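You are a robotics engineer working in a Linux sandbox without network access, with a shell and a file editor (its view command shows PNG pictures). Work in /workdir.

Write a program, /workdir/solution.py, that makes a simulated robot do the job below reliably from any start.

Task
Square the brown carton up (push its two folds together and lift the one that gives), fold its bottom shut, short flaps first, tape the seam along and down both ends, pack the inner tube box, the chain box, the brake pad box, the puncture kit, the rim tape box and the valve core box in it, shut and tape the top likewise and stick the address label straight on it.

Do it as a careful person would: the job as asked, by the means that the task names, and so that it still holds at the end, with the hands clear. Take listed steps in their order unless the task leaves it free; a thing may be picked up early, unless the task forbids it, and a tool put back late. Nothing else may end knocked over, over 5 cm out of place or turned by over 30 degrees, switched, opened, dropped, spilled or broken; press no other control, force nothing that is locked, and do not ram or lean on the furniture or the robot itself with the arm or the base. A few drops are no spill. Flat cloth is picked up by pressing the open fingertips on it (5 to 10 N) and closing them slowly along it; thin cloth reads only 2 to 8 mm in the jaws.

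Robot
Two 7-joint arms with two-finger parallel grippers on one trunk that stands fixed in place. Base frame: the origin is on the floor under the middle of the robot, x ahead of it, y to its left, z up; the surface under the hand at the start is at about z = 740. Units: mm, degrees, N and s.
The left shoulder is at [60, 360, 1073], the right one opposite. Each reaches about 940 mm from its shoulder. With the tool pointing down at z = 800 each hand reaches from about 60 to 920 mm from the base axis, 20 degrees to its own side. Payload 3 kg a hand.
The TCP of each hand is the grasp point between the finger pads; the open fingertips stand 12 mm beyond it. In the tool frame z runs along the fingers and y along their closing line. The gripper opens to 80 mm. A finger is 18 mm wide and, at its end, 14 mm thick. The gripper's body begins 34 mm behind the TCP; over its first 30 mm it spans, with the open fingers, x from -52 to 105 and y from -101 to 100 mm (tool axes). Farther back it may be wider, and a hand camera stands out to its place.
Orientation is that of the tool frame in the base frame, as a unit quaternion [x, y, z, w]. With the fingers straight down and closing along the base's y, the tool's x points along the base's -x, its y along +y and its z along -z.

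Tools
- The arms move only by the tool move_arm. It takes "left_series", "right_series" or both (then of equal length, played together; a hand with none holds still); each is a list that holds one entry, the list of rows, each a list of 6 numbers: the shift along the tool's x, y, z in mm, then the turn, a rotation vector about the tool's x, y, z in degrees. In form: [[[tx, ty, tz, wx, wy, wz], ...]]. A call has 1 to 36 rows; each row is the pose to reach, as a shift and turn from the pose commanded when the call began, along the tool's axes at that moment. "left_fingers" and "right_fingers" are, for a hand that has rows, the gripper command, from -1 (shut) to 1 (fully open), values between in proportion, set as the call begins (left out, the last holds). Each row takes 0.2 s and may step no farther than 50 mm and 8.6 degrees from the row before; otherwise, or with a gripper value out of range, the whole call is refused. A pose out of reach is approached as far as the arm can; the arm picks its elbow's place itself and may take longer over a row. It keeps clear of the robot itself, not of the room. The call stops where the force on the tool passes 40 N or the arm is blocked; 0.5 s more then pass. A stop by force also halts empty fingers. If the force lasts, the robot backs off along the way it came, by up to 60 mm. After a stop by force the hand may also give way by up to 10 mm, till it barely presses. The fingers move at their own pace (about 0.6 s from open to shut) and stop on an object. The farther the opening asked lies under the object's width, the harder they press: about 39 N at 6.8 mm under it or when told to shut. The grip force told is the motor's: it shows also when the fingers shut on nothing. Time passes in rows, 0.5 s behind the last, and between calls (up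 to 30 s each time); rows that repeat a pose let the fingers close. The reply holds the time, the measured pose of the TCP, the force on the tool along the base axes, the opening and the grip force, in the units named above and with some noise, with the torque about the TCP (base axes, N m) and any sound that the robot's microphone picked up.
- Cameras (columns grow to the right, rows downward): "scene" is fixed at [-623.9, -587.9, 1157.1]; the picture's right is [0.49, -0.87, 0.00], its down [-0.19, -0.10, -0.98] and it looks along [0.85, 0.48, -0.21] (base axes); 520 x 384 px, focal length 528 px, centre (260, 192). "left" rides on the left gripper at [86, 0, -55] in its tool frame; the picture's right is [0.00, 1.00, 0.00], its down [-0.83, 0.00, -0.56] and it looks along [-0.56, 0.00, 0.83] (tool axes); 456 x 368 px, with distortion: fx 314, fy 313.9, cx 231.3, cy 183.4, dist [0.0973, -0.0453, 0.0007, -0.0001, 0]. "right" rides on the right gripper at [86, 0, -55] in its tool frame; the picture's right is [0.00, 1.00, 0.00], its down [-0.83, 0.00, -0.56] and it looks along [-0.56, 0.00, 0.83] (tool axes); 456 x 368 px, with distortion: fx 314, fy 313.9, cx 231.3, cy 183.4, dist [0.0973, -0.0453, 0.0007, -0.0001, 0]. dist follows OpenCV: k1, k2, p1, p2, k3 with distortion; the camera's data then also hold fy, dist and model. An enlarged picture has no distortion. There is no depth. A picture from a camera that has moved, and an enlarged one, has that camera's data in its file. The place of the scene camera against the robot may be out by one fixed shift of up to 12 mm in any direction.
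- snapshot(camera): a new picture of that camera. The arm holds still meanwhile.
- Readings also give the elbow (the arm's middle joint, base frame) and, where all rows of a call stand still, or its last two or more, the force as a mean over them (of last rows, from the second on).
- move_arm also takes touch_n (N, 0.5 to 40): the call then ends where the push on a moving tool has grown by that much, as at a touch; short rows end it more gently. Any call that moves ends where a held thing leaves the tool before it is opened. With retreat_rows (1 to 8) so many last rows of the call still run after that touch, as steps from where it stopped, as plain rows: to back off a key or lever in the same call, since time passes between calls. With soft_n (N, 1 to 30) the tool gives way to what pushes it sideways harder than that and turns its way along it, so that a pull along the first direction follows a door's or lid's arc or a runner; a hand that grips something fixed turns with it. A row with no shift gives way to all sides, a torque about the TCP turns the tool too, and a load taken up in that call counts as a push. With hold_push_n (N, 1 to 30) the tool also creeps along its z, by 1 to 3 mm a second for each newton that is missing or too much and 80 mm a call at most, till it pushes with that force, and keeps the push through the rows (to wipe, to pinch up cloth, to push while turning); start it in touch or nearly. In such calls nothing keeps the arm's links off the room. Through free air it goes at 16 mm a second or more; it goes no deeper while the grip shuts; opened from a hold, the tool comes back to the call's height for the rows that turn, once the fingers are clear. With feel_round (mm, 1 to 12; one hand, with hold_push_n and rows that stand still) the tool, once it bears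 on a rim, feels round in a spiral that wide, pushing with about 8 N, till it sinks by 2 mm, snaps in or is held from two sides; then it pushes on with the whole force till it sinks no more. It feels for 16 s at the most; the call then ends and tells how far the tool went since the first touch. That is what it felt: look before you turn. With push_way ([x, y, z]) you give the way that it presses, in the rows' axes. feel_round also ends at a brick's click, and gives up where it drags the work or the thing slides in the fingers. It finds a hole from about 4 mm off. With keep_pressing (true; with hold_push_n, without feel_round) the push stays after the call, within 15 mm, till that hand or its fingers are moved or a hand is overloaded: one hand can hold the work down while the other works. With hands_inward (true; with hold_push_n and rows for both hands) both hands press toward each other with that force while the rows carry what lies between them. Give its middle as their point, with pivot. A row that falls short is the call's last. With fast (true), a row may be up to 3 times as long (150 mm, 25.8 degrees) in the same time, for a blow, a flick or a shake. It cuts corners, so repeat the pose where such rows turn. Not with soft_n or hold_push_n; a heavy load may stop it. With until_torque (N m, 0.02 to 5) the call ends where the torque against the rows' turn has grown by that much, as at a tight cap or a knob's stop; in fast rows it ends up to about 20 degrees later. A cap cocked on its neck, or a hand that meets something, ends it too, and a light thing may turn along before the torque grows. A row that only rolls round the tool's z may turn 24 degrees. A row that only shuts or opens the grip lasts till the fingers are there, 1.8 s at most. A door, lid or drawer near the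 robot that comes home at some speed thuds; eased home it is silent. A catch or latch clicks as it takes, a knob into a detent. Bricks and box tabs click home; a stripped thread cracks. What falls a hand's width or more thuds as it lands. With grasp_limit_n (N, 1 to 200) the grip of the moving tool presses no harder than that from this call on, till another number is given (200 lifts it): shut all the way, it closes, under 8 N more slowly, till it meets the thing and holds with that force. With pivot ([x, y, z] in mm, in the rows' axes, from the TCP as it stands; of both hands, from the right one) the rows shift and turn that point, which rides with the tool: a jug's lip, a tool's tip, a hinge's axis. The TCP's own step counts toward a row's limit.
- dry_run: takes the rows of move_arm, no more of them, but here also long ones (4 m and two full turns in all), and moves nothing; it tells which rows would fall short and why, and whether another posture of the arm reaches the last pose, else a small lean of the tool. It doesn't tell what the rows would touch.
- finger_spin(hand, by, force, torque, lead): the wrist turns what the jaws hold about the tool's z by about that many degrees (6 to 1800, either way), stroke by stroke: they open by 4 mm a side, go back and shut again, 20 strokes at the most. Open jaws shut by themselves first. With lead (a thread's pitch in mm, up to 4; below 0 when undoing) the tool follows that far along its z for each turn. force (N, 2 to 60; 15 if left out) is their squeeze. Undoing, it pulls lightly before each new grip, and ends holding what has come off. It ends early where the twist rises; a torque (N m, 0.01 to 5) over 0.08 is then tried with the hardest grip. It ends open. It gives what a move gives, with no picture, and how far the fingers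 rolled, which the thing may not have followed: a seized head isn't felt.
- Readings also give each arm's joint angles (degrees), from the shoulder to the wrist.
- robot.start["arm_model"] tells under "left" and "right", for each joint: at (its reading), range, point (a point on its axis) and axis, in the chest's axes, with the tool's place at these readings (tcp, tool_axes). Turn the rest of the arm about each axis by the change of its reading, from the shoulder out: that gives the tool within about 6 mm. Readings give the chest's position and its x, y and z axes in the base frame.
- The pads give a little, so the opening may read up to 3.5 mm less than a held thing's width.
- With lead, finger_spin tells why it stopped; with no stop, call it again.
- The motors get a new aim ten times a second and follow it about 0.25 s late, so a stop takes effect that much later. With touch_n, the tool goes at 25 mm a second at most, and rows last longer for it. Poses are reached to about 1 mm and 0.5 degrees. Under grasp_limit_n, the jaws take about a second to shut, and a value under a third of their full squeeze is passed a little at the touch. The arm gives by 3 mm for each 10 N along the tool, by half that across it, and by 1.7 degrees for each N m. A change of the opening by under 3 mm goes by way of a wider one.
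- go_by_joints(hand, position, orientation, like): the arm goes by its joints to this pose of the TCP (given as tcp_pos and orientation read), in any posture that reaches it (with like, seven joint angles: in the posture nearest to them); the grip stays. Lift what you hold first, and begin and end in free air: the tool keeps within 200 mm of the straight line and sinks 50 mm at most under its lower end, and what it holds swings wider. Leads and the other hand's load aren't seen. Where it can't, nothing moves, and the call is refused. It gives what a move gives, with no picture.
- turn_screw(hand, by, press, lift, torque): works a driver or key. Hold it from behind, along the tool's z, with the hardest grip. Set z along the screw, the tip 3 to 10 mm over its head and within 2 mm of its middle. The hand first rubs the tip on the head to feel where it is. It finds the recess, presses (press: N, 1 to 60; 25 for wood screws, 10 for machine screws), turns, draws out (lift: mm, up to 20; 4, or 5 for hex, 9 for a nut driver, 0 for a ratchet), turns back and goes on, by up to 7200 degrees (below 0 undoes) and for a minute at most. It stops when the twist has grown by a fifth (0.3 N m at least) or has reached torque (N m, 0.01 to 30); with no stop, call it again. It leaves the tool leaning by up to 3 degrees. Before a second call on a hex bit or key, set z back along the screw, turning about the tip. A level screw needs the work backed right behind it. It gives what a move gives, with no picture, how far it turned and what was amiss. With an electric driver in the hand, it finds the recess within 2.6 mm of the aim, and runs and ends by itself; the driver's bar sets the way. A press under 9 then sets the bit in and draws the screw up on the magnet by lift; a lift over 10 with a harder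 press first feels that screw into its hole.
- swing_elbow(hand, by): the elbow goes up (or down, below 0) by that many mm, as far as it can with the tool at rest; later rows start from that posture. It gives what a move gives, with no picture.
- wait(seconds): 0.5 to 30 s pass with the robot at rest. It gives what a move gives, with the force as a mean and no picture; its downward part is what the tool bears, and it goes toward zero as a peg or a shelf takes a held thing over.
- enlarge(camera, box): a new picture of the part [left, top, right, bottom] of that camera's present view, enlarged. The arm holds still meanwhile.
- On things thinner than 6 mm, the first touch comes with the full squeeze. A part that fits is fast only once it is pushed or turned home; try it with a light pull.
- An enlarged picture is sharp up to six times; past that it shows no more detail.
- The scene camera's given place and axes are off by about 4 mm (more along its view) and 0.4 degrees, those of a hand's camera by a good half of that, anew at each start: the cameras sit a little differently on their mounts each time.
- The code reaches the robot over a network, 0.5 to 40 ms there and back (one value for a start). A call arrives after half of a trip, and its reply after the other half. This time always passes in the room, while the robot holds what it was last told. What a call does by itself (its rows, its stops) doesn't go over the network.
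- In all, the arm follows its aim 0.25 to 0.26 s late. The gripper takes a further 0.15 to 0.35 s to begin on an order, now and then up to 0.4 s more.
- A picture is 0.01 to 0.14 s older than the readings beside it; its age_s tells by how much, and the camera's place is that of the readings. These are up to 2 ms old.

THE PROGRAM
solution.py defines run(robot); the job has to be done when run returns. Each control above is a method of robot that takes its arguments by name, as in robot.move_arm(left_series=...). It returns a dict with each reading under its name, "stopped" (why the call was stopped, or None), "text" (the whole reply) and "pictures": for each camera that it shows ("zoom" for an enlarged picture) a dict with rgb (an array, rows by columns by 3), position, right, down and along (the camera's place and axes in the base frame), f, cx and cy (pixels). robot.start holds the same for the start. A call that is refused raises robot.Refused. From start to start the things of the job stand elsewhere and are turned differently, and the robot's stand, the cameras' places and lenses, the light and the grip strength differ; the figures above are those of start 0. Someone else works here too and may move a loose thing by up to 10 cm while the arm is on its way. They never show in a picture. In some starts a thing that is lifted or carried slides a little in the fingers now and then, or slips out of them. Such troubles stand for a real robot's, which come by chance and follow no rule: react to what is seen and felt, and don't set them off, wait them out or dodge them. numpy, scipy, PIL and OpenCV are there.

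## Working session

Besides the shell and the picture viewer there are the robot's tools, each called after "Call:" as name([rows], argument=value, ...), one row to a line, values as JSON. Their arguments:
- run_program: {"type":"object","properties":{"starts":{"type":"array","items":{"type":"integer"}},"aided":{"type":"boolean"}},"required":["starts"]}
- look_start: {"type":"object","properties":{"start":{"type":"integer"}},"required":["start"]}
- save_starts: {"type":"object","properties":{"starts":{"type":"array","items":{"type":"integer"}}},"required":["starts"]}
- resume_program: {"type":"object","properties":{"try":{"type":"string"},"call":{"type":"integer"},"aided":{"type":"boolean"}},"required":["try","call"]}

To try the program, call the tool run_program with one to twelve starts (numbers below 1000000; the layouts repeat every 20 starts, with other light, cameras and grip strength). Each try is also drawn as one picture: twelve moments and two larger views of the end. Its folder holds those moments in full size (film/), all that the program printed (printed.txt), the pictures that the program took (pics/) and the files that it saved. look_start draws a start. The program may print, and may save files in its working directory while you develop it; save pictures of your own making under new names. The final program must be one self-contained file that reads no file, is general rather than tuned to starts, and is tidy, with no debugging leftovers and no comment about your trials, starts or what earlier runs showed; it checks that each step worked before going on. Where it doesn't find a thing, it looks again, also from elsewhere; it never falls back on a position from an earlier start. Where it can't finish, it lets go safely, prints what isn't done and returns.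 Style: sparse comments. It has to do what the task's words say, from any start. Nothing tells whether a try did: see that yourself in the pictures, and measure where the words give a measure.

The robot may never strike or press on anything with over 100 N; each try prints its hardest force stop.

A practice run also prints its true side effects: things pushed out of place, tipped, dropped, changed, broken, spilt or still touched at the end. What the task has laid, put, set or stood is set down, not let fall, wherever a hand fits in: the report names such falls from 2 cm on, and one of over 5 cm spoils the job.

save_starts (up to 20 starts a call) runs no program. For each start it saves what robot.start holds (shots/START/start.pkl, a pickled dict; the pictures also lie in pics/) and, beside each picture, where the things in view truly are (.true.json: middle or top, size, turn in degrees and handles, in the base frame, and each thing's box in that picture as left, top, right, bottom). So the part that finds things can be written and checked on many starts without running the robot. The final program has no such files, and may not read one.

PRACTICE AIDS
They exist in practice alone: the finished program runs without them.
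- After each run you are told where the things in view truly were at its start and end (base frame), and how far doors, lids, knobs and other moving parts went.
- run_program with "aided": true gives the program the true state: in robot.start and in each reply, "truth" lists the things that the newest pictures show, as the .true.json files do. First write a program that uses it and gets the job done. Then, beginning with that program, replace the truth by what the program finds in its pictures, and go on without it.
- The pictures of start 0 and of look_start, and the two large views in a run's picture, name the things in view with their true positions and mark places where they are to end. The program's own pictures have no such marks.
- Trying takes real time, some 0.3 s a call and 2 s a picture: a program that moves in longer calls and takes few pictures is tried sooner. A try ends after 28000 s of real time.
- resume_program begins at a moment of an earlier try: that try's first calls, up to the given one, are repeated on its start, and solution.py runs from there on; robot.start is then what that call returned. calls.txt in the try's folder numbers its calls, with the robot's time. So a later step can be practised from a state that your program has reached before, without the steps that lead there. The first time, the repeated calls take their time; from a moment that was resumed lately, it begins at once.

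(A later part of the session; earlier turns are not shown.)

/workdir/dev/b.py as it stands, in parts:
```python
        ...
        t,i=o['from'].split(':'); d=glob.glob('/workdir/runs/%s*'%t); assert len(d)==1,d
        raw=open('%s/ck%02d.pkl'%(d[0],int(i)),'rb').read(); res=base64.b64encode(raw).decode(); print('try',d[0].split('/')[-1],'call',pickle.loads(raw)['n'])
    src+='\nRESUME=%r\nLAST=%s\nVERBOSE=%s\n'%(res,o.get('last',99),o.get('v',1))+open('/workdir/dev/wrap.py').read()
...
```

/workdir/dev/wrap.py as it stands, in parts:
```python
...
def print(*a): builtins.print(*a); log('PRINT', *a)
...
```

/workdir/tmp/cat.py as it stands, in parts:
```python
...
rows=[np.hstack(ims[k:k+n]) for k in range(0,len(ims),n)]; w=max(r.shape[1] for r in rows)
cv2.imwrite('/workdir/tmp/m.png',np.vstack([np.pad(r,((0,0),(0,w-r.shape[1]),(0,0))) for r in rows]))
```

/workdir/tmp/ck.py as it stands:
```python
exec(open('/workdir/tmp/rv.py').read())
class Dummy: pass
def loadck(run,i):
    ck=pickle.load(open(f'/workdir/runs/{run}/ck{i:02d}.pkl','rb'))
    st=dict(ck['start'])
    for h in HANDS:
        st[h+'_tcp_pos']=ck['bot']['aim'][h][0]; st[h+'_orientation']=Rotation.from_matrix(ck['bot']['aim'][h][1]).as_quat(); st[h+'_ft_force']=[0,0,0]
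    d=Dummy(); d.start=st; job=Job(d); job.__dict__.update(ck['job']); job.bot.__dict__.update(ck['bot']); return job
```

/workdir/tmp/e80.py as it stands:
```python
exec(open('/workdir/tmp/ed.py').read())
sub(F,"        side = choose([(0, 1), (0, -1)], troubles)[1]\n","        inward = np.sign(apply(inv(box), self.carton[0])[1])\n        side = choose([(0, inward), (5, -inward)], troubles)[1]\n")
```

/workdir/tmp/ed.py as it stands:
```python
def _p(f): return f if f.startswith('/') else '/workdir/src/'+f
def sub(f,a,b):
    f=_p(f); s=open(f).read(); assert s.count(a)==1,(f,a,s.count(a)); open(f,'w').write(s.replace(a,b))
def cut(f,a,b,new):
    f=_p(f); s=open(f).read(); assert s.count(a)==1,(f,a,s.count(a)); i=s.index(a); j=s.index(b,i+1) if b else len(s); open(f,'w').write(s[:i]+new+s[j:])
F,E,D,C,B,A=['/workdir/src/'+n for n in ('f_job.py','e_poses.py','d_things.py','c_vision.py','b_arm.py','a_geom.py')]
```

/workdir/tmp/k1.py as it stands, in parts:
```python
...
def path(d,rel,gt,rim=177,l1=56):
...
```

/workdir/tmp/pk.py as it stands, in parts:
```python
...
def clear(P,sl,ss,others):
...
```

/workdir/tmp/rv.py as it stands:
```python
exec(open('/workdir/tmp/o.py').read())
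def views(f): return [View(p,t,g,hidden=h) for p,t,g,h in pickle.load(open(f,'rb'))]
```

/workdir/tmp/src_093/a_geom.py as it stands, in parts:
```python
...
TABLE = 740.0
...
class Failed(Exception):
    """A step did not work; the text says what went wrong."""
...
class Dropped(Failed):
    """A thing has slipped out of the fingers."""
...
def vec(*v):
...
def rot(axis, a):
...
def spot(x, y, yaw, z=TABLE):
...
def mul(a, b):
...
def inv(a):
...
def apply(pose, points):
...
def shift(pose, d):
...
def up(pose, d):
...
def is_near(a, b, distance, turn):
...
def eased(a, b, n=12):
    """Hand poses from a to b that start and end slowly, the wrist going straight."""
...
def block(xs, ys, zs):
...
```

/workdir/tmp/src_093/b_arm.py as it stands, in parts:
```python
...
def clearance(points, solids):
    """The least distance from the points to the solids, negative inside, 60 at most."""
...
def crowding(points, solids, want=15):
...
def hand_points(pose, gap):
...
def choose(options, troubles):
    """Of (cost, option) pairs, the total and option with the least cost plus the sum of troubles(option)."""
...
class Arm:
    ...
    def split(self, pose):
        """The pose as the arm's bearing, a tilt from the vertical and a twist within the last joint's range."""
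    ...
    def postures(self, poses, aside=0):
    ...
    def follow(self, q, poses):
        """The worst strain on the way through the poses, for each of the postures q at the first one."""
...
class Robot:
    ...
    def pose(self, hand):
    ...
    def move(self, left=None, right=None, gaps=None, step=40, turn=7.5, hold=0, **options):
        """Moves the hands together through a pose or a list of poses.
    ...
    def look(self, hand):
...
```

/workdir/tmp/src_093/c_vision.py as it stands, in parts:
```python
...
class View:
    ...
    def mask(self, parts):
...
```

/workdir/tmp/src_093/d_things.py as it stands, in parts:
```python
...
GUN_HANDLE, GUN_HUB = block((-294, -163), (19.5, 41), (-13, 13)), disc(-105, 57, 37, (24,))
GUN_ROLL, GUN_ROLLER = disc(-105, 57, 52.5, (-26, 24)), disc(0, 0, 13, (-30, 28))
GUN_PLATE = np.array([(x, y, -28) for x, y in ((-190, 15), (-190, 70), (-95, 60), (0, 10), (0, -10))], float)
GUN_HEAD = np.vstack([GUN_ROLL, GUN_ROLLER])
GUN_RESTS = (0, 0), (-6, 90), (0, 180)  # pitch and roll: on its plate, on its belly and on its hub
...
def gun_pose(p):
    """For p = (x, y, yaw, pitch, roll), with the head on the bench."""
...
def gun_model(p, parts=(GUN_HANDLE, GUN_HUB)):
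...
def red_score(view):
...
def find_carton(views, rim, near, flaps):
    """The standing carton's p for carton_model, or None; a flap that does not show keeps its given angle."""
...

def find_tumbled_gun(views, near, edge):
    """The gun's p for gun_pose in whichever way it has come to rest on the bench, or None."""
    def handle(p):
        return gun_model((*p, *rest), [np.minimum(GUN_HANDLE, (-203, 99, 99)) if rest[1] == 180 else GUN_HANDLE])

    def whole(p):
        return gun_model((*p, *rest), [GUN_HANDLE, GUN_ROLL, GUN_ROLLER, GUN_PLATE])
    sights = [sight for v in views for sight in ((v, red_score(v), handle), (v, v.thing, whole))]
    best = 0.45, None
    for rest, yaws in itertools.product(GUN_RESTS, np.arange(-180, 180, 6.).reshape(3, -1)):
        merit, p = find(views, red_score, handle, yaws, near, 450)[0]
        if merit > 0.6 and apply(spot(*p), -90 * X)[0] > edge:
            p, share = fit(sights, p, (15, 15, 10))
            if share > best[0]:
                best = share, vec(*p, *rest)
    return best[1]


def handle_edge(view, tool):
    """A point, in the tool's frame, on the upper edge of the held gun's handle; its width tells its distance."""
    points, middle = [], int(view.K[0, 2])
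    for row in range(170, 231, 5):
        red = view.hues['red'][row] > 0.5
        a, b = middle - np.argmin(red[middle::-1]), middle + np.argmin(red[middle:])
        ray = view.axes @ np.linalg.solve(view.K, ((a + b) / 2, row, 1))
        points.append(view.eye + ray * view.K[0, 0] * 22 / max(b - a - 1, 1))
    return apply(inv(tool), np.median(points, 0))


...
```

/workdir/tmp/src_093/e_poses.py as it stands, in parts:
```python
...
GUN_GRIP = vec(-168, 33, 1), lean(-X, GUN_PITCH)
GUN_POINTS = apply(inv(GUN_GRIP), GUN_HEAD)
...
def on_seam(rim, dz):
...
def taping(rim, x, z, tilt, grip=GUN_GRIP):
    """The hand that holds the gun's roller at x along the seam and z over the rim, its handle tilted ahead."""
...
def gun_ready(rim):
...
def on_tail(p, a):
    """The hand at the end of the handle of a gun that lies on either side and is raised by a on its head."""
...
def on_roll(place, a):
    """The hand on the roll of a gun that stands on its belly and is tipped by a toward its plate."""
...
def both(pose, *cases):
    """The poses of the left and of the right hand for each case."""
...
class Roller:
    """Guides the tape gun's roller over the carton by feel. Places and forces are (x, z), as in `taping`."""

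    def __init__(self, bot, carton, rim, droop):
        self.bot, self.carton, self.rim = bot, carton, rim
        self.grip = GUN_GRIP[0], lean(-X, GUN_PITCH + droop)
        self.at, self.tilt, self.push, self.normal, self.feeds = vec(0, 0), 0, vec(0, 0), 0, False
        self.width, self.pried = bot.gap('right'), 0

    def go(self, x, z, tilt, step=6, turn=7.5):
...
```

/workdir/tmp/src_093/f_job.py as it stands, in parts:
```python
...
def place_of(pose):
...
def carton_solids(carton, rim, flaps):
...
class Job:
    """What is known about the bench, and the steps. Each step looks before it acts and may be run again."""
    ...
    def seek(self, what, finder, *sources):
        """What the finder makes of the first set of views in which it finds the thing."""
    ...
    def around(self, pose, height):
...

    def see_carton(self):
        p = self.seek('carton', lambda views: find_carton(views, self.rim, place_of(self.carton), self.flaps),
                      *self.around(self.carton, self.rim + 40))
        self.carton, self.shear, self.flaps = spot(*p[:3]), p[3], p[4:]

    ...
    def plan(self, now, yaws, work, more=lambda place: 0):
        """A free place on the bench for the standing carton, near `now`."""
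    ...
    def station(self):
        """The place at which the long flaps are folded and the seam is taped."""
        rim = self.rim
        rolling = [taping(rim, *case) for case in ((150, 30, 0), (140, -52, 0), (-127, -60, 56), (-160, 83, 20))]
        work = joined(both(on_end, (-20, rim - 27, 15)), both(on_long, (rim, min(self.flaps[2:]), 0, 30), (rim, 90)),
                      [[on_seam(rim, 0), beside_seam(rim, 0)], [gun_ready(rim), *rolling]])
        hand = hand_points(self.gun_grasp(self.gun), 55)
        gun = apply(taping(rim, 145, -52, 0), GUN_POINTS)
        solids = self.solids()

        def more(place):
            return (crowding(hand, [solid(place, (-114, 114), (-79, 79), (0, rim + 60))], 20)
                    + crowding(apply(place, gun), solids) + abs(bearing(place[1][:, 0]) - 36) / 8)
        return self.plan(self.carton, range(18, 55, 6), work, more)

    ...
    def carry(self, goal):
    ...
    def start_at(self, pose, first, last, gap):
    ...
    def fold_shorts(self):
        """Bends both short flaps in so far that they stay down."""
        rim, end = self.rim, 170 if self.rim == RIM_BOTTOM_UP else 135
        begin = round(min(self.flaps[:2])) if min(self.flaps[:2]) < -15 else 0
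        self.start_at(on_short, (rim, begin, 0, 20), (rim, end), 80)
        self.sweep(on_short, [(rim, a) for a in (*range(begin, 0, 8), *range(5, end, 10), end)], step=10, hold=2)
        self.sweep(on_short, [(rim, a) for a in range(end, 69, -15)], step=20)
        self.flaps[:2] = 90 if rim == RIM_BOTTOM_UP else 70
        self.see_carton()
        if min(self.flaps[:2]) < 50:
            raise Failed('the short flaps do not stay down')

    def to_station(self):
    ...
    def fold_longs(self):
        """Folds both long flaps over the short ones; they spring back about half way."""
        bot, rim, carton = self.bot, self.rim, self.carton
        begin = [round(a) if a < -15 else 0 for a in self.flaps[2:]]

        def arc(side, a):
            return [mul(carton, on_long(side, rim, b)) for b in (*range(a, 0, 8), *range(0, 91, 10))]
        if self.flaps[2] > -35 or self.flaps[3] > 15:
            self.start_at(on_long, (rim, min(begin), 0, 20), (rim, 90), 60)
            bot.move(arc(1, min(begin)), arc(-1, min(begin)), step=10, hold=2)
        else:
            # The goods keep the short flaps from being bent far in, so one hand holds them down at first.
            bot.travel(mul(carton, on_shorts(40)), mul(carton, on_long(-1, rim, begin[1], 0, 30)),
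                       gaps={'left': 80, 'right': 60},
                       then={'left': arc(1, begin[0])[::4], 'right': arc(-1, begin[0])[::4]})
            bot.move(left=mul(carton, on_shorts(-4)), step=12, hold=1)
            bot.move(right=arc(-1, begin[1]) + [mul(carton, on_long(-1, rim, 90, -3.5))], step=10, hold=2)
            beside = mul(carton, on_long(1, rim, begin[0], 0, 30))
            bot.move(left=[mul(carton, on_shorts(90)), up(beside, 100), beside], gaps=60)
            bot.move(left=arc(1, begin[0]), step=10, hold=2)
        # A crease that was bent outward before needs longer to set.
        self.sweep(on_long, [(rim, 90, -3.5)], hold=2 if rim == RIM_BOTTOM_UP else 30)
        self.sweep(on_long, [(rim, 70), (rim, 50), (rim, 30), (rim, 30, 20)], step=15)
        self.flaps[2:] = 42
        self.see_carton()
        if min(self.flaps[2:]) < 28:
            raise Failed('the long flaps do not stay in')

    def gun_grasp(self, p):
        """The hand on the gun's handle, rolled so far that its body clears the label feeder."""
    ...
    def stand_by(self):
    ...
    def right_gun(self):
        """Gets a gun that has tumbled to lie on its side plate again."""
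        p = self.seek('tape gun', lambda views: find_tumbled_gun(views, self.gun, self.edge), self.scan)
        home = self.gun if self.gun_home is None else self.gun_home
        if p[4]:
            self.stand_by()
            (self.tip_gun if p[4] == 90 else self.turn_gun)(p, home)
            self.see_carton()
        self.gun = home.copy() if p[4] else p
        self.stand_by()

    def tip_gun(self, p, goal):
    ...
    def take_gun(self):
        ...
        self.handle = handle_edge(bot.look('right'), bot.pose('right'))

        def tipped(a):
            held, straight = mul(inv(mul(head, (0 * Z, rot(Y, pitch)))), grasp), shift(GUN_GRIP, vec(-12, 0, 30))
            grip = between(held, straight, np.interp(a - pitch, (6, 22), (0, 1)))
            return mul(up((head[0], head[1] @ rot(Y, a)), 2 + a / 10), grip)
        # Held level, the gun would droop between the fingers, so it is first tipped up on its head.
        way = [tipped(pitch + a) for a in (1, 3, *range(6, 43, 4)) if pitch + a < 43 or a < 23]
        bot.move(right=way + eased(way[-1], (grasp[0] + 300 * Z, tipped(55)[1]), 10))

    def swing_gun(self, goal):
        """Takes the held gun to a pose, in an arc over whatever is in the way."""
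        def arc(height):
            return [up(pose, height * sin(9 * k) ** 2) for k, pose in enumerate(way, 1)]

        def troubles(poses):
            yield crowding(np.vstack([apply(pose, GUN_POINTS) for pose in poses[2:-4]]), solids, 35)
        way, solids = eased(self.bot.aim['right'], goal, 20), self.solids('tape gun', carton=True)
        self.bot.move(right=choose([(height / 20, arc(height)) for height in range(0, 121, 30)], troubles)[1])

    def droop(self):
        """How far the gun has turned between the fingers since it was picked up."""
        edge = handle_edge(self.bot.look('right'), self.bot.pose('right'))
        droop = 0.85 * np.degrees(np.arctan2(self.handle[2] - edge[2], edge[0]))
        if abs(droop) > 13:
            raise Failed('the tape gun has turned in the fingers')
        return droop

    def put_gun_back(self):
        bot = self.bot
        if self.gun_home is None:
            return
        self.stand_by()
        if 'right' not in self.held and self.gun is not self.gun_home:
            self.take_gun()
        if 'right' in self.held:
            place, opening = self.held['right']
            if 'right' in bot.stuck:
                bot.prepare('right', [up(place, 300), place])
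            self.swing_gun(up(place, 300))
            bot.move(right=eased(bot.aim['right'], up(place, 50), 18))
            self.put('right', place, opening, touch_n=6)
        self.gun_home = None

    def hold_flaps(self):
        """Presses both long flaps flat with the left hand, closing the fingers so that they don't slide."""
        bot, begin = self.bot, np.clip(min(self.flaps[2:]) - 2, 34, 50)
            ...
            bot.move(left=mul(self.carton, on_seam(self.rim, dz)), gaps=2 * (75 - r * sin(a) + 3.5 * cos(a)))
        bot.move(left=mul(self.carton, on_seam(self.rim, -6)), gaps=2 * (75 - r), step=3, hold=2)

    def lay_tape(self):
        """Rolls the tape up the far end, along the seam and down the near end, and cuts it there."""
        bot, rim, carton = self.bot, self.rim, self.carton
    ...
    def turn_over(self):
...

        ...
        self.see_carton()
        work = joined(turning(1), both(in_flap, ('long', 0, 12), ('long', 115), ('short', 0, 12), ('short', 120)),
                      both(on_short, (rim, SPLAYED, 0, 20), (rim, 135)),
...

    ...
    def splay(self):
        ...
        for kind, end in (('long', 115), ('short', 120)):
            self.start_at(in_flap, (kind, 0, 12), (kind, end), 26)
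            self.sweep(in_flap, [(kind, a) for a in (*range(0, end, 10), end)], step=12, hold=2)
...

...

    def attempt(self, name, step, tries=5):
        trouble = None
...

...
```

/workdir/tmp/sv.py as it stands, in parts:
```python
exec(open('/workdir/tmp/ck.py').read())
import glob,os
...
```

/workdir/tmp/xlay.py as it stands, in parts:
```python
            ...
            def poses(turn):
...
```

```bash
cd /workdir; cat > tmp/e1.py <<'E'
exec(open('/workdir/tmp/ed.py').read())
sub(F,"""    def see_carton(self):
        p = self.seek('carton', lambda views: find_carton(views, self.rim, place_of(self.carton), self.flaps),
                      *self.around(self.carton, self.rim + 40))
""","""    def find_carton(self, views):
        \"\"\"Looks for the carton, leaving out the roll of tape, which has nearly its colour.\"\"\"
        gun = mul(self.bot.pose('right'), inv(GUN_GRIP)) if 'right' in self.held else gun_pose(self.gun)
        for view in views:
            view.valid *= 1 - view.mask([apply(gun, GUN_HEAD)])
        return find_carton(views, self.rim, place_of(self.carton), self.flaps)

    def see_carton(self):
        p = self.seek('carton', self.find_carton, *self.around(self.carton, self.rim + 40))
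""")
sub(F,"""        if min(self.flaps[:2]) < 50:
            raise Failed('the short flaps do not stay down')
""","""        if min(self.flaps[:2]) < 50 - 6 * self.troubled:
            raise Failed('the short flaps do not stay down')
""")
sub(F,"('long', 0, 12), ('long', 115), ('short', 0, 12), ('short', 120)","('long', 0, 20), ('long', 115), ('short', 0, 20), ('short', 120)")
sub(F,"self.start_at(in_flap, (kind, 0, 12), (kind, end), 26)","self.start_at(in_flap, (kind, 0, 20), (kind, end), 26)")
sub(F,"        hand = hand_points(self.gun_grasp(self.gun), 55)\n",
"""        hand = np.vstack([hand_points(self.gun_grasp((*self.gun[:3], pitch, 0)), 55) for pitch in (0, 20, 40)])
""")
sub(F,"""        bot, rim, carton = self.bot, self.rim, self.carton
        self.swing_gun(mul(carton, gun_ready(rim)))
        self.hold_flaps()
""","""        self.swing_gun(mul(self.carton, gun_ready(self.rim)))
        p = self.find_carton([self.bot.look('left')])
        if p is not None and not is_near(spot(*p[:3]), self.carton, 7, 2):
            self.carton = spot(*p[:3])
            self.swing_gun(mul(self.carton, gun_ready(self.rim)))
        bot, rim, carton = self.bot, self.rim, self.carton
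        self.hold_flaps()
""")
sub(F,"""gaps=2 * (75 - r), step=3, hold=2)
""","""gaps=2 * (75 - r), step=3, hold=2)
        if bot.pose('left')[0][2] > mul(self.carton, on_seam(self.rim, 3.5))[0][2]:
            raise Failed('the long flaps do not lie flat')
""")
sub(F,"def attempt(self, name, step, tries=5):","def attempt(self, name, step, tries=7):")
sub(F,"(grasp[0] + 300 * Z, tipped(55)[1]), 10))","(grasp[0] + 175 * Z + 30 * ahead, tipped(55)[1]), 6))")
cut(F,"    def swing_gun(self, goal):","    def droop(self):",'''    def swing_gun(self, goal):
        """Takes the held gun to a pose, no higher over the bench than the things in the way demand."""
        def arc(level):
            rises = np.maximum(level - vec(way[0][0][2], goal[0][2]), 0)
            return [up(pose, 3 * k * (1 - k) * rises @ (1 - k, k)) for k, pose in zip(np.arange(1, 25) / 24, way)]

        def troubles(poses):
            yield crowding(np.vstack([apply(pose, GUN_POINTS) for pose in poses[2:-4]]), solids, 30)
            yield crowding(np.vstack([hand_points(pose, 22) for pose in poses[2:-4]]), solids, 25)
        way, solids = eased(self.bot.aim['right'], goal, 24), self.solids('tape gun', carton=True)
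        self.bot.move(right=choose([(k * 1.5, arc(TABLE + 100 + 70 * k)) for k in range(10)], troubles)[1])

''')
sub(F,"""            self.swing_gun(up(place, 300))
            bot.move(right=eased(bot.aim['right'], up(place, 50), 18))
""","""            self.swing_gun(up(place, 110))
            bot.move(right=eased(bot.aim['right'], up(place, 50), 6))
""")
E
python3 tmp/e1.py; python3 dev/b.py; cat > tmp/sw.py <<'E'
exec(open('/workdir/tmp/ck.py').read())
import glob,os,sys
I=int(sys.argv[1])
runs=sorted(os.path.basename(d) for d in glob.glob('/workdir/runs/09[012]_*') if os.path.exists(d+'/ck%02d.pkl'%I))
seen=set(); ims=[]
for r in runs:
    lay=int(r.split('start')[1])%20
    if lay in seen: continue
    seen.add(lay)
    j=loadck(r,I); g=j.gun; old=place_of(j.carton); j.carton=j.station()
    ahead=gun_pose(g)[1][:,0]
    grasp=shift(j.gun_grasp(g),4*ahead)
    head = mul(spot(*g[:3]), (16 * X, np.eye(3)))
    start=(grasp[0]+175*Z+30*ahead, head[1]@rot(Y,55)@GUN_GRIP[1])
    j.bot.aim['right']=start; got=[]
    j.bot.move=lambda right:got.append(right)
    j.swing_gun(mul(j.carton,gun_ready(j.rim)))
    S=[j.solids('tape gun',carton=True)]
    j.flaps[:]=90; S.append(j.solids('tape gun',carton=True))
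    j.bot.aim['right']=mul(j.carton,taping(j.rim,-165,83,20)); j.swing_gun(up(j.gun_grasp(g),110))
    im=np.full((300,360,3),255,np.uint8)
    P=lambda p:np.round(np.c_[(350-np.atleast_2d(p)[:,1])*0.38,(1000-np.atleast_2d(p)[:,0])*0.38]).astype(np.int32)
    cv2.line(im,tuple(P([j.edge,600])[0]),tuple(P([j.edge,-600])[0]),(0,0,0))
    for (c,R),h,rad in j.solids(carton=True):
        cv2.polylines(im,[cv2.convexHull(P(c+block(*[(-a-rad*(i<2),a+rad*(i<2)) for i,a in enumerate(h)])@R.T))],True,(90,90,90))
    o=[]
    for way,col,s in zip(got,((0,0,255),(0,160,0)),S):
        zs=[]
        for k,p in enumerate(way):
            G=mul(p,inv(GUN_GRIP)); a,b,c=apply(G,[(0,0,0),(-116,52,0),(-295,30,0)]); zs.append(apply(G,GUN_HEAD)[:,2].min()-TABLE)
            if k%3==0: cv2.polylines(im,[P(np.array([a,b,c]))],False,(255,160,160)); 
            cv2.circle(im,tuple(P(b)[0]),2,col,-1)
        arm=j.bot.arm['right']
        o.append('z%s gun %d hand %d strain %d'%(np.round(zs[::4]).astype(int),clearance(np.vstack([apply(p,GUN_POINTS) for p in way]),s),clearance(np.vstack([hand_points(p,22) for p in way]),s),arm.follow(arm.postures(way[:1])[0],way)[0]))
    print(lay,np.round(place_of(j.carton)-old).astype(int),*o)
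    cv2.putText(im,'%s'%(r[9:]),(3,290),0,0.45,(0,0,0))
    ims.append(im)
ims+=[ims[0]*0]*(-len(ims)%5)
cv2.imwrite('/workdir/tmp/m.png',np.vstack([np.hstack(ims[i:i+5]) for i in range(0,len(ims),5)]))
E
python3 tmp/sw.py 19 > tmp/sw19.txt & python3 tmp/sw.py 6; wait; cat tmp/sw19.txt
```

```text
0 [-26  30   3] z[ 60 122 162 194 218 230] gun 28 hand 60 strain 0 z[245 210 152 119 127 129] gun 29 hand 60 strain 0
3 [0 6 0] z[ 60 122 162 194 218 230] gun 29 hand 60 strain 0 z[249 240 217 211 223 190] gun 42 hand 60 strain 0
6 [-4  3  0] z[ 52  94 131 170 206 227] gun 24 hand 60 strain 0 z[245 202 133  90  98 104] gun 26 hand 60 strain 0
7 [-3  8  1] z[ 40  54  86 135 187 223] gun 21 hand 60 strain 0 z[245 199 124  77  84  95] gun 30 hand 60 strain 0
8 [ 0 -6 -1] z[ 69 152 202 233 247 244] gun 33 hand 60 strain 2 z[249 240 216 211 225 185] gun 38 hand 31 strain 0
9 [-3  5  1] z[ 52  94 131 170 206 227] gun 25 hand 60 strain 0 z[246 225 189 176 191 164] gun 33 hand 60 strain 0
10 [-2  7 -1] z[ 40  54  86 135 187 223] gun 20 hand 60 strain 0 z[245 201 128  81  84 105] gun 19 hand 60 strain 0
11 [ 0 12  0] z[ 52  94 131 170 206 227] gun 26 hand 60 strain 0 z[249 240 216 211 225 185] gun 46 hand 60 strain 0
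1 [-1  1 -4] z[ 69 153 202 233 247 244] gun 30 hand 60 strain 0 z[246 212 157 124 129 134] gun 26 hand 60 strain 0
2 [-27  29   1] z[ 60 122 162 194 218 230] gun 24 hand 60 strain 0 z[245 198 123  76  83  95] gun 30 hand 60 strain 0
13 [0 2 0] z[ 60 121 162 194 218 230] gun 26 hand 60 strain 0 z[246 225 191 178 190 169] gun 31 hand 60 strain 0
18 [0 6 1] z[ 60 121 162 194 218 230] gun 26 hand 60 strain 17 z[249 242 220 215 226 191] gun 39 hand 34 strain 0
4 [-7  4 -1] z[ 69 153 203 233 247 244] gun 33 hand 60 strain 0 z[246 228 196 182 190 174] gun 27 hand 27 strain 0
5 [-44  50   3] z[ 52  94 131 170 206 227] gun 26 hand 60 strain 0 z[245 209 150 118 128 124] gun 40 hand 60 strain 0
12 [22 17  1] z[ 69 153 202 233 247 244] gun 26 hand 60 strain 0 z[246 221 179 156 161 154] gun 33 hand 47 strain 15
14 [-1  2  0] z[ 69 152 202 233 248 244] gun 33 hand 60 strain 0 z[249 243 223 217 228 191] gun 46 hand 22 strain 0
15 [-2 -2 -1] z[ 69 153 203 233 247 244] gun 34 hand 60 strain 2 z[245 200 127  80  84 100] gun 28 hand 60 strain 0
16 [-3 -1  0] z[ 52  94 131 170 206 227] gun 24 hand 60 strain 69 z[249 241 219 213 225 190] gun 46 hand 60 strain 0
17 [-1  5 -1] z[ 52  94 131 170 206 227] gun 24 hand 60 strain 0 z[245 206 139  97  99 115] gun 25 hand 60 strain 0
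19 [0 0 0] z[ 69 153 203 233 247 244] gun 33 hand 60 strain 0 z[246 212 156 122 126 133] gun 30 hand 60 strain 0
0 [0 2 2] z[ 40  46  62  92 126 150] gun 21 hand 60 strain 0 z[169 133  75  48  70  98] gun 33 hand 60 strain 0
3 [ 2  3 -1] z[ 40  46  63  92 126 150] gun 23 hand 60 strain 0 z[170 151 121 118 144 151] gun 29 hand 60 strain 0
6 [-23  84   0] z[ 40  46  62  92 126 150] gun 26 hand 60 strain 0 z[169 131  72  46  70  93] gun 36 hand 60 strain 0
7 [-24  61   0] z[ 40  46  62  92 126 150] gun 25 hand 60 strain 0 z[169 131  72  46  70  93] gun 35 hand 60 strain 0
8 [ 1 -4  1] z[ 40  46  62  92 126 150] gun 19 hand 60 strain 0 z[170 149 117 114 144 141] gun 27 hand 60 strain 0
9 [-67  85   1] z[ 40  45  62  92 126 150] gun 27 hand 60 strain 0 z[169 132  73  47  71  93] gun 25 hand 60 strain 0
10 [-21  45   2] z[ 40  46  63  92 126 150] gun 26 hand 60 strain 0 z[169 133  77  49  70 103] gun 23 hand 60 strain 0
11 [1 0 2] z[ 40  46  62  92 126 150] gun 24 hand 60 strain 0 z[170 149 117 114 144 141] gun 30 hand 60 strain 0
1 [44 88  2] z[ 40  45  62  92 126 150] gun 23 hand 60 strain 0 z[169 135  80  52  72 103] gun 36 hand 60 strain 0
13 [-21  40   1] z[ 40  45  62  92 126 150] gun 22 hand 60 strain 0 z[170 143 103  90 115 127] gun 26 hand 60 strain 0
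18 [1 0 0] z[ 52  86 108 127 145 154] gun 27 hand 60 strain 7 z[174 169 152 155 181 168] gun 50 hand 60 strain 0
2 [23 67  1] z[ 40  46  62  92 126 150] gun 19 hand 60 strain 0 z[169 131  72  46  70  93] gun 51 hand 60 strain 0
4 [ 1 -1  1] z[ 60 118 150 168 176 170] gun 31 hand 60 strain 0 z[170 147 110  96 116 132] gun 25 hand 60 strain 0
5 [-44  67   0] z[ 40  45  62  92 126 150] gun 22 hand 60 strain 0 z[169 131  73  46  70  93] gun 44 hand 60 strain 0
12 [23 84  1] z[ 40  46  62  92 126 150] gun 19 hand 60 strain 0 z[169 136  82  55  71 103] gun 48 hand 60 strain 13
14 [ -1 111   1] z[ 40  45  62  92 126 150] gun 24 hand 60 strain 0 z[169 134  78  51  72  98] gun 38 hand 60 strain 0
15 [ 2 82  1] z[ 40  45  62  92 126 150] gun 23 hand 60 strain 0 z[169 133  77  50  72  98] gun 47 hand 60 strain 0
16 [-1  0  0] z[ 40  46  62  92 126 150] gun 21 hand 60 strain 10 z[170 150 119 116 144 146] gun 26 hand 60 strain 0
17 [-43  64   2] z[ 40  45  62  92 126 150] gun 24 hand 60 strain 0 z[169 135  81  54  73 104] gun 25 hand 60 strain 0
19 [  2 106   0] z[ 40  46  62  92 126 150] gun 24 hand 60 strain 0 z[169 135  80  52  70 102] gun 40 hand 60 strain 0
```

```bash
cd /workdir; python3 - <<'E'
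exec(open('/workdir/tmp/ed.py').read())
sub(F,"175 * Z + 30 * ahead, tipped(55)[1]), 6))","175 * Z, tipped(55)[1]), 7))")
E
sed -i 's/+30\*ahead//' tmp/sw.py; python3 dev/b.py; python3 tmp/sw.py 6 | grep -v "strain 0.*strain 0"; awk '/== 20/{f=1} f' runs/093_start422/log.txt | cut -c1-130 | head -36;  awk '/== 20/{f=1} f' runs/093_start421/log.txt | cut -c1-130 | head -16; for f in runs/09[0-3]_*/log.txt; do awk '/== 20/{f=1} f' $f | grep -A6 -m1 " g44" | grep -o " g[0-9]*" | tr -d '\n'; echo; done | sort | uniq -c
```

```text
18 [0 6 1] z[ 69 152 202 233 247 244] gun 35 hand 60 strain 2 z[249 242 220 215 226 191] gun 39 hand 34 strain 0
12 [22 17  1] z[ 69 153 202 233 247 244] gun 25 hand 60 strain 0 z[246 221 179 156 161 154] gun 33 hand 47 strain 15
15 [-2 -2 -1] z[ 69 153 203 233 247 244] gun 33 hand 60 strain 2 z[245 200 127  80  84 100] gun 28 hand 60 strain 0
16 [-3 -1  0] z[ 60 121 162 194 218 230] gun 27 hand 60 strain 5 z[249 241 219 213 225 190] gun 46 hand 60 strain 0
== 20 stick the label on (call 410, 709s)
    411 move 712s r [ 386 -412  983] F[0.4 0.  0.2] g80 [16, -29, -25, 157, -14, 59, 3] 
  412 find_label  [ 422.2 -411.9   -0.1]  0.1s
  choose (np.float64(3.790458381435654), 45)
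    413 go_b 715s r [ 405 -420  912] F[ 0.   0.2 -0.1] g80 [-34, -8, 2, 162, 74, 60, -17] 
    414 move 718s r [ 373 -419  824] F[ 0.5 -0.1  0.3] g44 [-34, 8, 0, 161, 81, 57, -36] 
    415 move 719s r [ 374 -420  824] F[-0.4  0.2  0.1] g24 T[ 1 -2  0]  
    416 move 720s r [ 376 -420  830] F[ 0.8  0.  -0.4] g14  
    417 move 722s r [ 378 -420  839] F[-0.1  1.1  0.2] g7  
    418 move 723s r [ 386 -420  849] F[ 0.6 -0.8  0.7] g11  
    419 move 724s r [ 389 -420  852] F[-0.8 -0.3  0.4] g10  
    420 move 729s r [ 420 -422 1041] F[-0.5 -0.9  0.2] g9 [-35, -28, 2, 159, 63, 70, 6] 
    421 move 733s l [457 270 985] F[ 0.3  0.6 -0.2] g10 [25, -20, -26, 159, 65, 43, -124] 
    422 move 734s l [457 269 950] F[-0.6  0.9  0.4] g10  
    423 move 739s r [488  78 950] F[-0.4 -0.4  0.5] g9 [0, 20, 47, 125, 111, 18, -10] 
    424 move 744s r [450  65 882] F[-0.4 -0.3  0.6] g9 [2, 25, 44, 128, 118, 18, -17] 
    425 move 745s l [505 114 874] F[-0.5  0.5  0.6] g10  
    426 move 747s l [506 115 859] F[-0.8 -0.7 10.5] g10  
    427 move 749s r [450  65 882] F[ 0.3 -0.2 -0.4] g26  
    428 move 753s r [448   2 884] F[-0.4 -0.2  0.1] g26 [-5, 18, 44, 137, 112, 26, -14] 
    429 move 754s l [506 115 919] F[-0.2 -0.4  0.4] g10  r [ 448    2 1033] F[-0.2  0.1 -0.5] g26  
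    430 move 759s l [ 468  280 1086] F[ 0.3 -0.1  0.2] g80 [17, -24, -6, 141, -1, 62, -78] r [ 468  -50 1088] F[-0.2 -0.9  0.1] g8
    431 go_b 762s r [ 467  -50 1086] F[ 0.1  0.  -0.4] g80 [36, -7, 1, 125, 2, 61, -54] 
  433 find_label  None  0.1s
    434 move 764s l [ 549  291 1126] F[0.4 0.  0.3] g80  r [ 386  -61 1126] F[ 0.3  0.  -0.6] g80  
  436 find_label  None  0.1s
    437 move 766s l [ 401  298 1127] F[ 0.8  0.7 -0.2] g80  r [ 534  -67 1125] F[-0.6 -0.6  0.1] g80  
  439 find_label  None  0.1s
PRINT stick the label on: the label is not to be seen on the carton
    440 move 767s r [ 534  -67 1147] F[-0.3  0.4 -1. ] g80  
    441 move 768s l [ 400  297 1147] F[ 1.1 -0.7 -0.5] g80  
    442 move 769s l [ 469  280 1106] F[-0.4 -1.   0.3] g80  r [ 467  -50 1107] F[-1.  -0.9  0.2] g80  
  444 find_carton  [467.5 114.8  18.1  -2.6  90.   90.   76.7 103.9]  0.3s
    445 move 770s l [ 467  280 1087] F[-0.8 -0.4  1.2] g80  r [ 469  -51 1086] F[-0.8  0.  -0.2] g80  
  447 find_label  None  0.1s
    448 move 772s l [ 548  291 1126] F[-0.8 -0.7  0.4] g80  r [ 386  -61 1125] F[-0.2  0.3 -0.7] g80  
== 20 stick the label on (call 504, 881s)
    505 move 885s r [ 432 -499  981] F[ 0.  -0.2 -0.2] g80 [10, -16, -29, 146, -12, 57, -10] 
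  506 find_label  [ 468.7 -504.4   -8.9]  0.0s
  choose (np.float64(0.0), 45)
    507 go_b 888s r [ 450 -510  912] F[ 0.2 -0.7 -0.2] g80 [-25, 2, -14, 150, 74, 60, -15] 
    508 move 890s r [ 419 -504  825] F[ 0.8 -0.5  0.3] g44 [-26, 15, -14, 150, 82, 61, -30] 
    509 move 892s r [ 419 -504  824] F[-0.2 -0.3 -0.5] g24 T[ 2  0 -1]  
    510 move 893s r [ 420 -506  830] F[-1.3  0.4  0.6] g14  
    511 move 894s r [ 424 -506  838] F[ 0.3 -0.5 -0.7] g8  
    512 move 895s r [ 433 -507  850] F[-0.9  0.4  0.6] g8  
    513 move 896s r [ 434 -508  852] F[-0.2  0.4  0.4] g0  
    514 move 901s r [ 465 -512 1041] F[ 0.8 -0.3 -0.3] g0 [-25, -16, -14, 148, 62, 64, 7] 
    515 move 905s l [526 177 986] F[-0.2  0.5  0.7] g10 [28, -5, -15, 145, 79, 41, -123] 
    516 move 906s l [525 176 952] F[-0.7 -0.2  0.6] g10  
    517 move 911s r [557 -16 949] F[0.4 0.6 0.3] g0 [10, 14, 21, 128, 97, 34, 0] 
    518 move 915s r [517 -27 881] F[ 1.4 -0.2  0.3] g0 [10, 19, 21, 132, 101, 33, -4] 
      5 
      1  g44 g24 g14 g7 g11 g10 g9
      3  g44 g24 g14 g8 g6 g0 g0
     10  g44 g24 g14 g8 g7 g0 g0
      1  g44 g24 g14 g8 g7 g1 g0
      1  g44 g24 g14 g8 g7 g1 g1
     21  g44 g24 g14 g8 g8 g0 g0
      1  g44 g24 g14 g8 g8 g0 g1
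      2  g44 g24 g14 g8 g8 g1 g1
      1  g44 g24 g14 g9 g9 g0 g0
      1  g44 g24 g15 g8 g7 g0 g0
      1  g44 g24 g15 g8 g8 g0 g0
```

```bash
cd /workdir; ls runs/093_start450/*gun.pkl | tr '\n' ' '; cat > tmp/g2.py <<'E'
exec(open('/workdir/tmp/ck.py').read())
import glob,time,sys
f0=fit; S=[]
def fit(s,*a):
    r=f0(s,*a)
    if len(a)==2: L=sys._getframe(1).f_locals; S.append('%d:%d/%d/%d'%(L['rest'][1],r[0][2],100*L['merit'],100*r[1]))
    return r
fi=find
def find(*a):
    r=fi(*a); print(sys._getframe(1).f_locals['rest'],'%.2f'%r[0][0],r[0][1]); return r
vs=views('/workdir/runs/093_start450/v369_gun.pkl'); j=loadck('093_start450',19)
print(find_tumbled_gun(vs,j.gun,j.edge),S, j.gun, place_of(j.carton), j.edge)
ims=[np.vstack([v.rgb[:,:,::-1],np.dstack([v.thing*120,v.thing*120,red_score(v)*255]).astype(np.uint8)]) for v in (vs[1],vs[4],vs[5])]
cv2.imwrite('/workdir/tmp/m.png',np.hstack(ims))
E
python3 tmp/g2.py
```

```text
runs/093_start450/v085_gun.pkl runs/093_start450/v087_gun.pkl runs/093_start450/v338_gun.pkl runs/093_start450/v340_gun.pkl runs/093_start450/v357_gun.pkl runs/093_start450/v359_gun.pkl runs/093_start450/v369_gun.pkl runs/093_start450/v388_gun.pkl runs/093_start450/v390_gun.pkl runs/093_start450/v400_gun.pkl runs/093_start450/v419_gun.pkl runs/093_start450/v421_gun.pkl runs/093_start450/v431_gun.pkl runs/093_start450/v450_gun.pkl runs/093_start450/v452_gun.pkl runs/093_start450/v462_gun.pkl (0, 0) 0.36 [ 527.  -214.5  -58.6]
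(0, 0) 0.35 [ 551.2 -201.8  -52. ]
(0, 0) 0.35 [291.1 177.9 135.2]
(-6, 90) 0.56 [ 569.4 -194.2  -55.2]
(-6, 90) 0.61 [ 588.3 -197.7  -52.2]
(-6, 90) 0.67 [290.3 171.8 129.8]
(0, 180) 0.45 [ 592.6 -211.3  -59.3]
(0, 180) 0.47 [ 611.8 -194.2  -53.8]
(0, 180) 0.41 [263.5 150.7 130.4]
None ['90:-51/61/33', '90:130/66/37'] [ 696.  -305.    -9.8    0.     0. ] [516.5 130.7  17.9] 346.0
```

View /workdir/tmp/m.png

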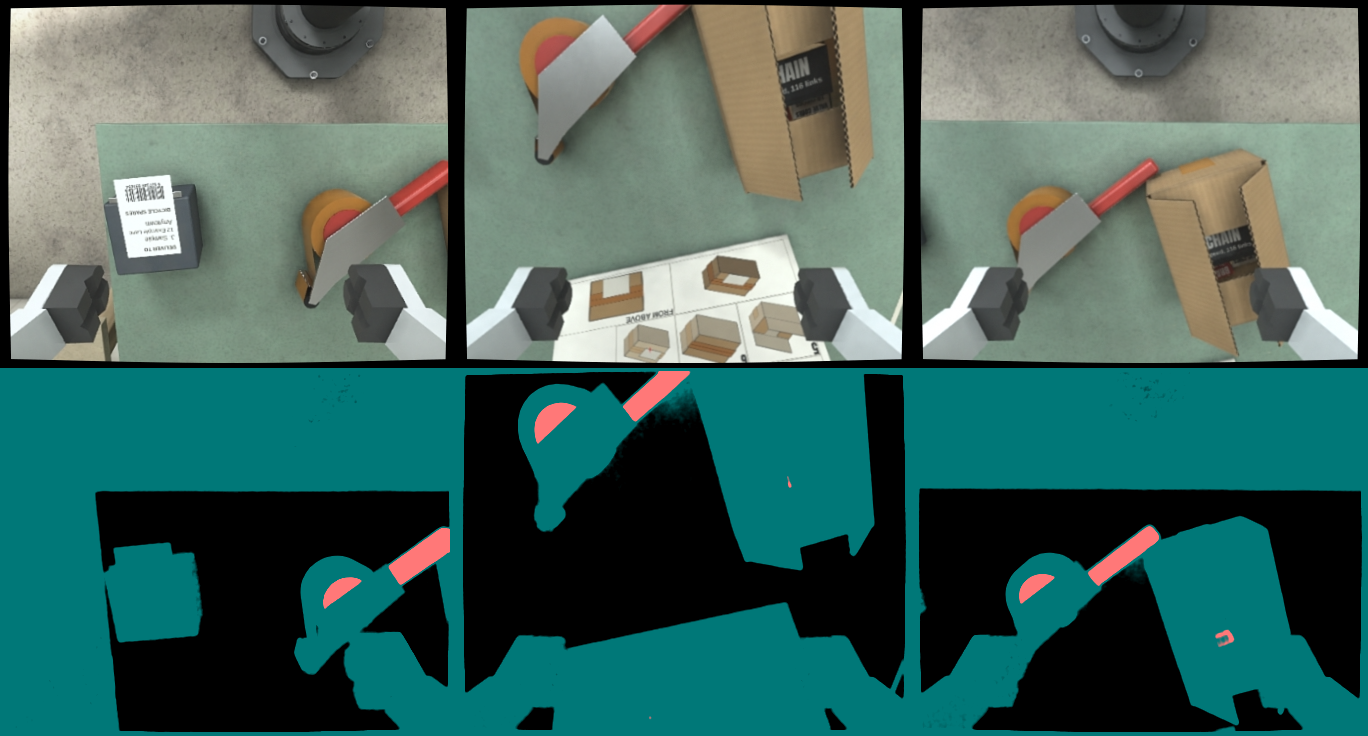

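```bash
cd /workdir; python3 - <<'E'
exec(open('/workdir/tmp/ed.py').read())
cut(D,"def find_tumbled_gun(views, near, edge):","def handle_edge(",'''def find_tumbled_gun(views, near, edge):
    """The gun's p for gun_pose in whichever way it has come to rest on the bench, or None."""
    def handle(p):
        return gun_model((*p, roll), [np.minimum(GUN_HANDLE, (-203, 99, 99)) if roll == 180 else GUN_HANDLE])

    def whole(p):
        return gun_model((*p, roll), [GUN_HANDLE, GUN_ROLL, GUN_ROLLER, GUN_PLATE])
    sights = [sight for v in views for sight in ((v, red_score(v), handle), (v, v.thing, whole))]
    best = 0.4, None
    for (pitch, roll), yaws in itertools.product(GUN_RESTS, np.arange(-180, 180, 6.).reshape(3, -1)):
        merit, p = find(views, red_score, lambda q: handle((*q, pitch)), yaws, near, 450)[0]
        if merit > 0.3 and apply(spot(*p), -90 * X)[0] > edge:
            p, share = fit(sights, (*p, pitch), (15, 15, 10, 10))
            if share > best[0] and fit(sights[::2], p, (3, 3, 2, 2), (3,))[1] > 0.6:
                best = share, vec(*p, roll)
    return best[1]


''')
E
python3 dev/b.py; cat > tmp/g1.py <<'E'
exec(open('/workdir/tmp/ck.py').read())
import glob,time,sys
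fs=sys.argv[1:] or ['093_start450/v369_gun','083_start118/v206_gun','084_start116/v038_scanflipped','086_start116/v038_scanflipped','086_start116/v076_scanback']+['083_start%d/v010_flat'%k for k in (101,112,116)]+[f[14:-4] for f in sorted(glob.glob('/workdir/runs/091_start373/v*gun.pkl'))[4:5]]
f0=fit; S=[]
def fit(s,*a):
    r=f0(s,*a); L=sys._getframe(1).f_locals
    if 'roll' in L: S.append('%d:%d,%d/%d/%d'%(L['roll'],r[0][2],r[0][3],100*L['merit'],100*r[1]) if len(a)==2 else '(%d)'%(100*r[1]))
    return r
for f in fs:
    vs=views('/workdir/runs/%s.pkl'%f); r=f.split('/')[0]; j=loadck(r if r>'09' else '083'+r[3:],6); near=j.gun; S.clear()
    t0=time.time(); r=find_tumbled_gun(vs,near,j.edge)
    print(f,len(vs),*S,r,'%.1fs'%(time.time()-t0))
E
python3 tmp/g1.py
```

```text
093_start450/v369_gun 6 0:-55,-10/34/22 0:-51,-8/35/31 0:130,-9/32/39 90:-51,-7/54/37 90:-51,-7/63/36 90:130,-7/67/37 180:-53,-3/49/61 (79) 180:-53,-3/39/62 (80) [ 604.9 -182.2  -53.7   -3.5  180. ] 2.6s
083_start118/v206_gun 6 0:-200,-2/58/45 (79) 0:-20,-3/64/54 (82) 0:159,-2/62/45 90:-199,-5/71/43 90:-23,-5/93/80 (91) 90:160,-5/80/43 180:-199,-1/57/39 180:-22,-1/74/47 180:159,-1/74/41 [ 759.9 -267.7  -23.1   -5.1   90. ] 2.2s
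084_start116/v038_scanflipped 6 90:-69,-9/34/36 90:-68,-10/33/32 180:-68,-7/55/45 (65) 180:-66,-7/53/42 [849.7 -26.5 -68.9  -7.7 180. ] 1.9s
086_start116/v038_scanflipped 6 0:-4,-1/78/53 (86) 90:-4,-4/80/62 (86) 180:-67,-7/52/44 180:-5,-1/81/81 (86) [ 796.9 -262.2   -5.2   -1.3  180. ] 2.2s
086_start116/v076_scanback 6 0:-184,-1/98/44 (95) 0:-4,0/97/84 (98) 0:175,-1/97/45 90:-185,-4/90/42 90:-4,-3/92/60 90:174,-4/92/43 180:-4,0/89/49 [ 811.  -366.    -4.3    0.3    0. ] 2.6s
083_start101/v010_flat 6 0:-177,0/100/57 (100) 0:2,0/100/77 (100) 0:182,0/100/57 90:-178,-2/95/58 90:4,-3/100/51 90:181,-3/95/57 180:-177,0/96/50 180:1,1/96/43 [ 687.6 -369.5    2.2    0.1    0. ] 2.6s
083_start112/v010_flat 6 0:0,-3/77/68 (90) 90:0,-6/90/43 180:-124,-9/54/29 180:-1,-3/63/27 [ 577.9 -335.5    0.1   -3.2    0. ] 2.3s
083_start116/v010_flat 6 0:-4,0/97/78 (96) 90:-4,-3/90/60 180:-5,-6/87/39 [ 802.  -360.1   -4.4    0.1    0. ] 2.2s
091_start373/v109_gun 6 180:42,2/31/10 None 1.9s
```

```bash
cd /workdir; python3 - <<'E'
exec(open('/workdir/tmp/ed.py').read())
sub(F,"""        if p[4]:
            self.stand_by()
            (self.tip_gun if p[4] == 90 else self.turn_gun)(p, home)
            self.see_carton()
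        self.gun = home.copy() if p[4] else p
        self.stand_by()
""","""        self.gun = p
        if p[4]:
            self.make_way([on_roll(spot(*q[:3]), a) if p[4] == 90 else on_tail(q, a)
                           for q in (p, home) for a in (0, 36)])
            self.stand_by()
            (self.tip_gun if p[4] == 90 else self.turn_gun)(p, home)
            self.gun = home.copy()
            self.see_carton()
        self.stand_by()

    def make_way(self, poses):
        \"\"\"Sets the carton aside if it would hinder a hand at these poses.\"\"\"
        def hindrance(place):
            return crowding(points, carton_solids(place, self.rim, self.flaps), 20)
        points = np.vstack([hand_points(pose, 80) for pose in poses])
        if hindrance(self.carton) > 20:
            self.carry(self.plan(self.carton, range(18, 91, 12), both(on_end, (-20, self.rim - 27, 15)), hindrance))
            self.see_carton()
""")
E
cat > tmp/xd.py <<'E'
_ji=Job.__init__
def _ji2(s,robot):
    _ji(s,robot); bot=s.bot; mv=bot.move
    rng=np.random.default_rng(int(robot.start['pictures']['scene']['rgb'].sum()))
    todo=[int(rng.integers(12,19+24+24))]
    def mv2(left=None,right=None,**k):
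        if 'right' in s.held and isinstance(right,list) and len(right)>12 and todo:
            if todo[0]<len(right):
                n=max(todo.pop(),1); mv(right=right[:n],**k); print('DROP in',sys._getframe(2).f_code.co_name,n,'of',len(right),np.round(apply(bot.aim['right'],GUN_POINTS).min(0)))
                with contextlib.suppress(Failed): mv(right=right[n:n+4],gaps=80)
                mv(gaps={'right':80},hold=3)
                raise Dropped('(right hand): the held thing left the tool')
            todo[0]-=len(right)
        return mv(left,right,**k)
    bot.move=mv2
Job.__init__=_ji2
E
python3 dev/b.py last=6 x=tmp/xd.py
```

```text
(no output)
```

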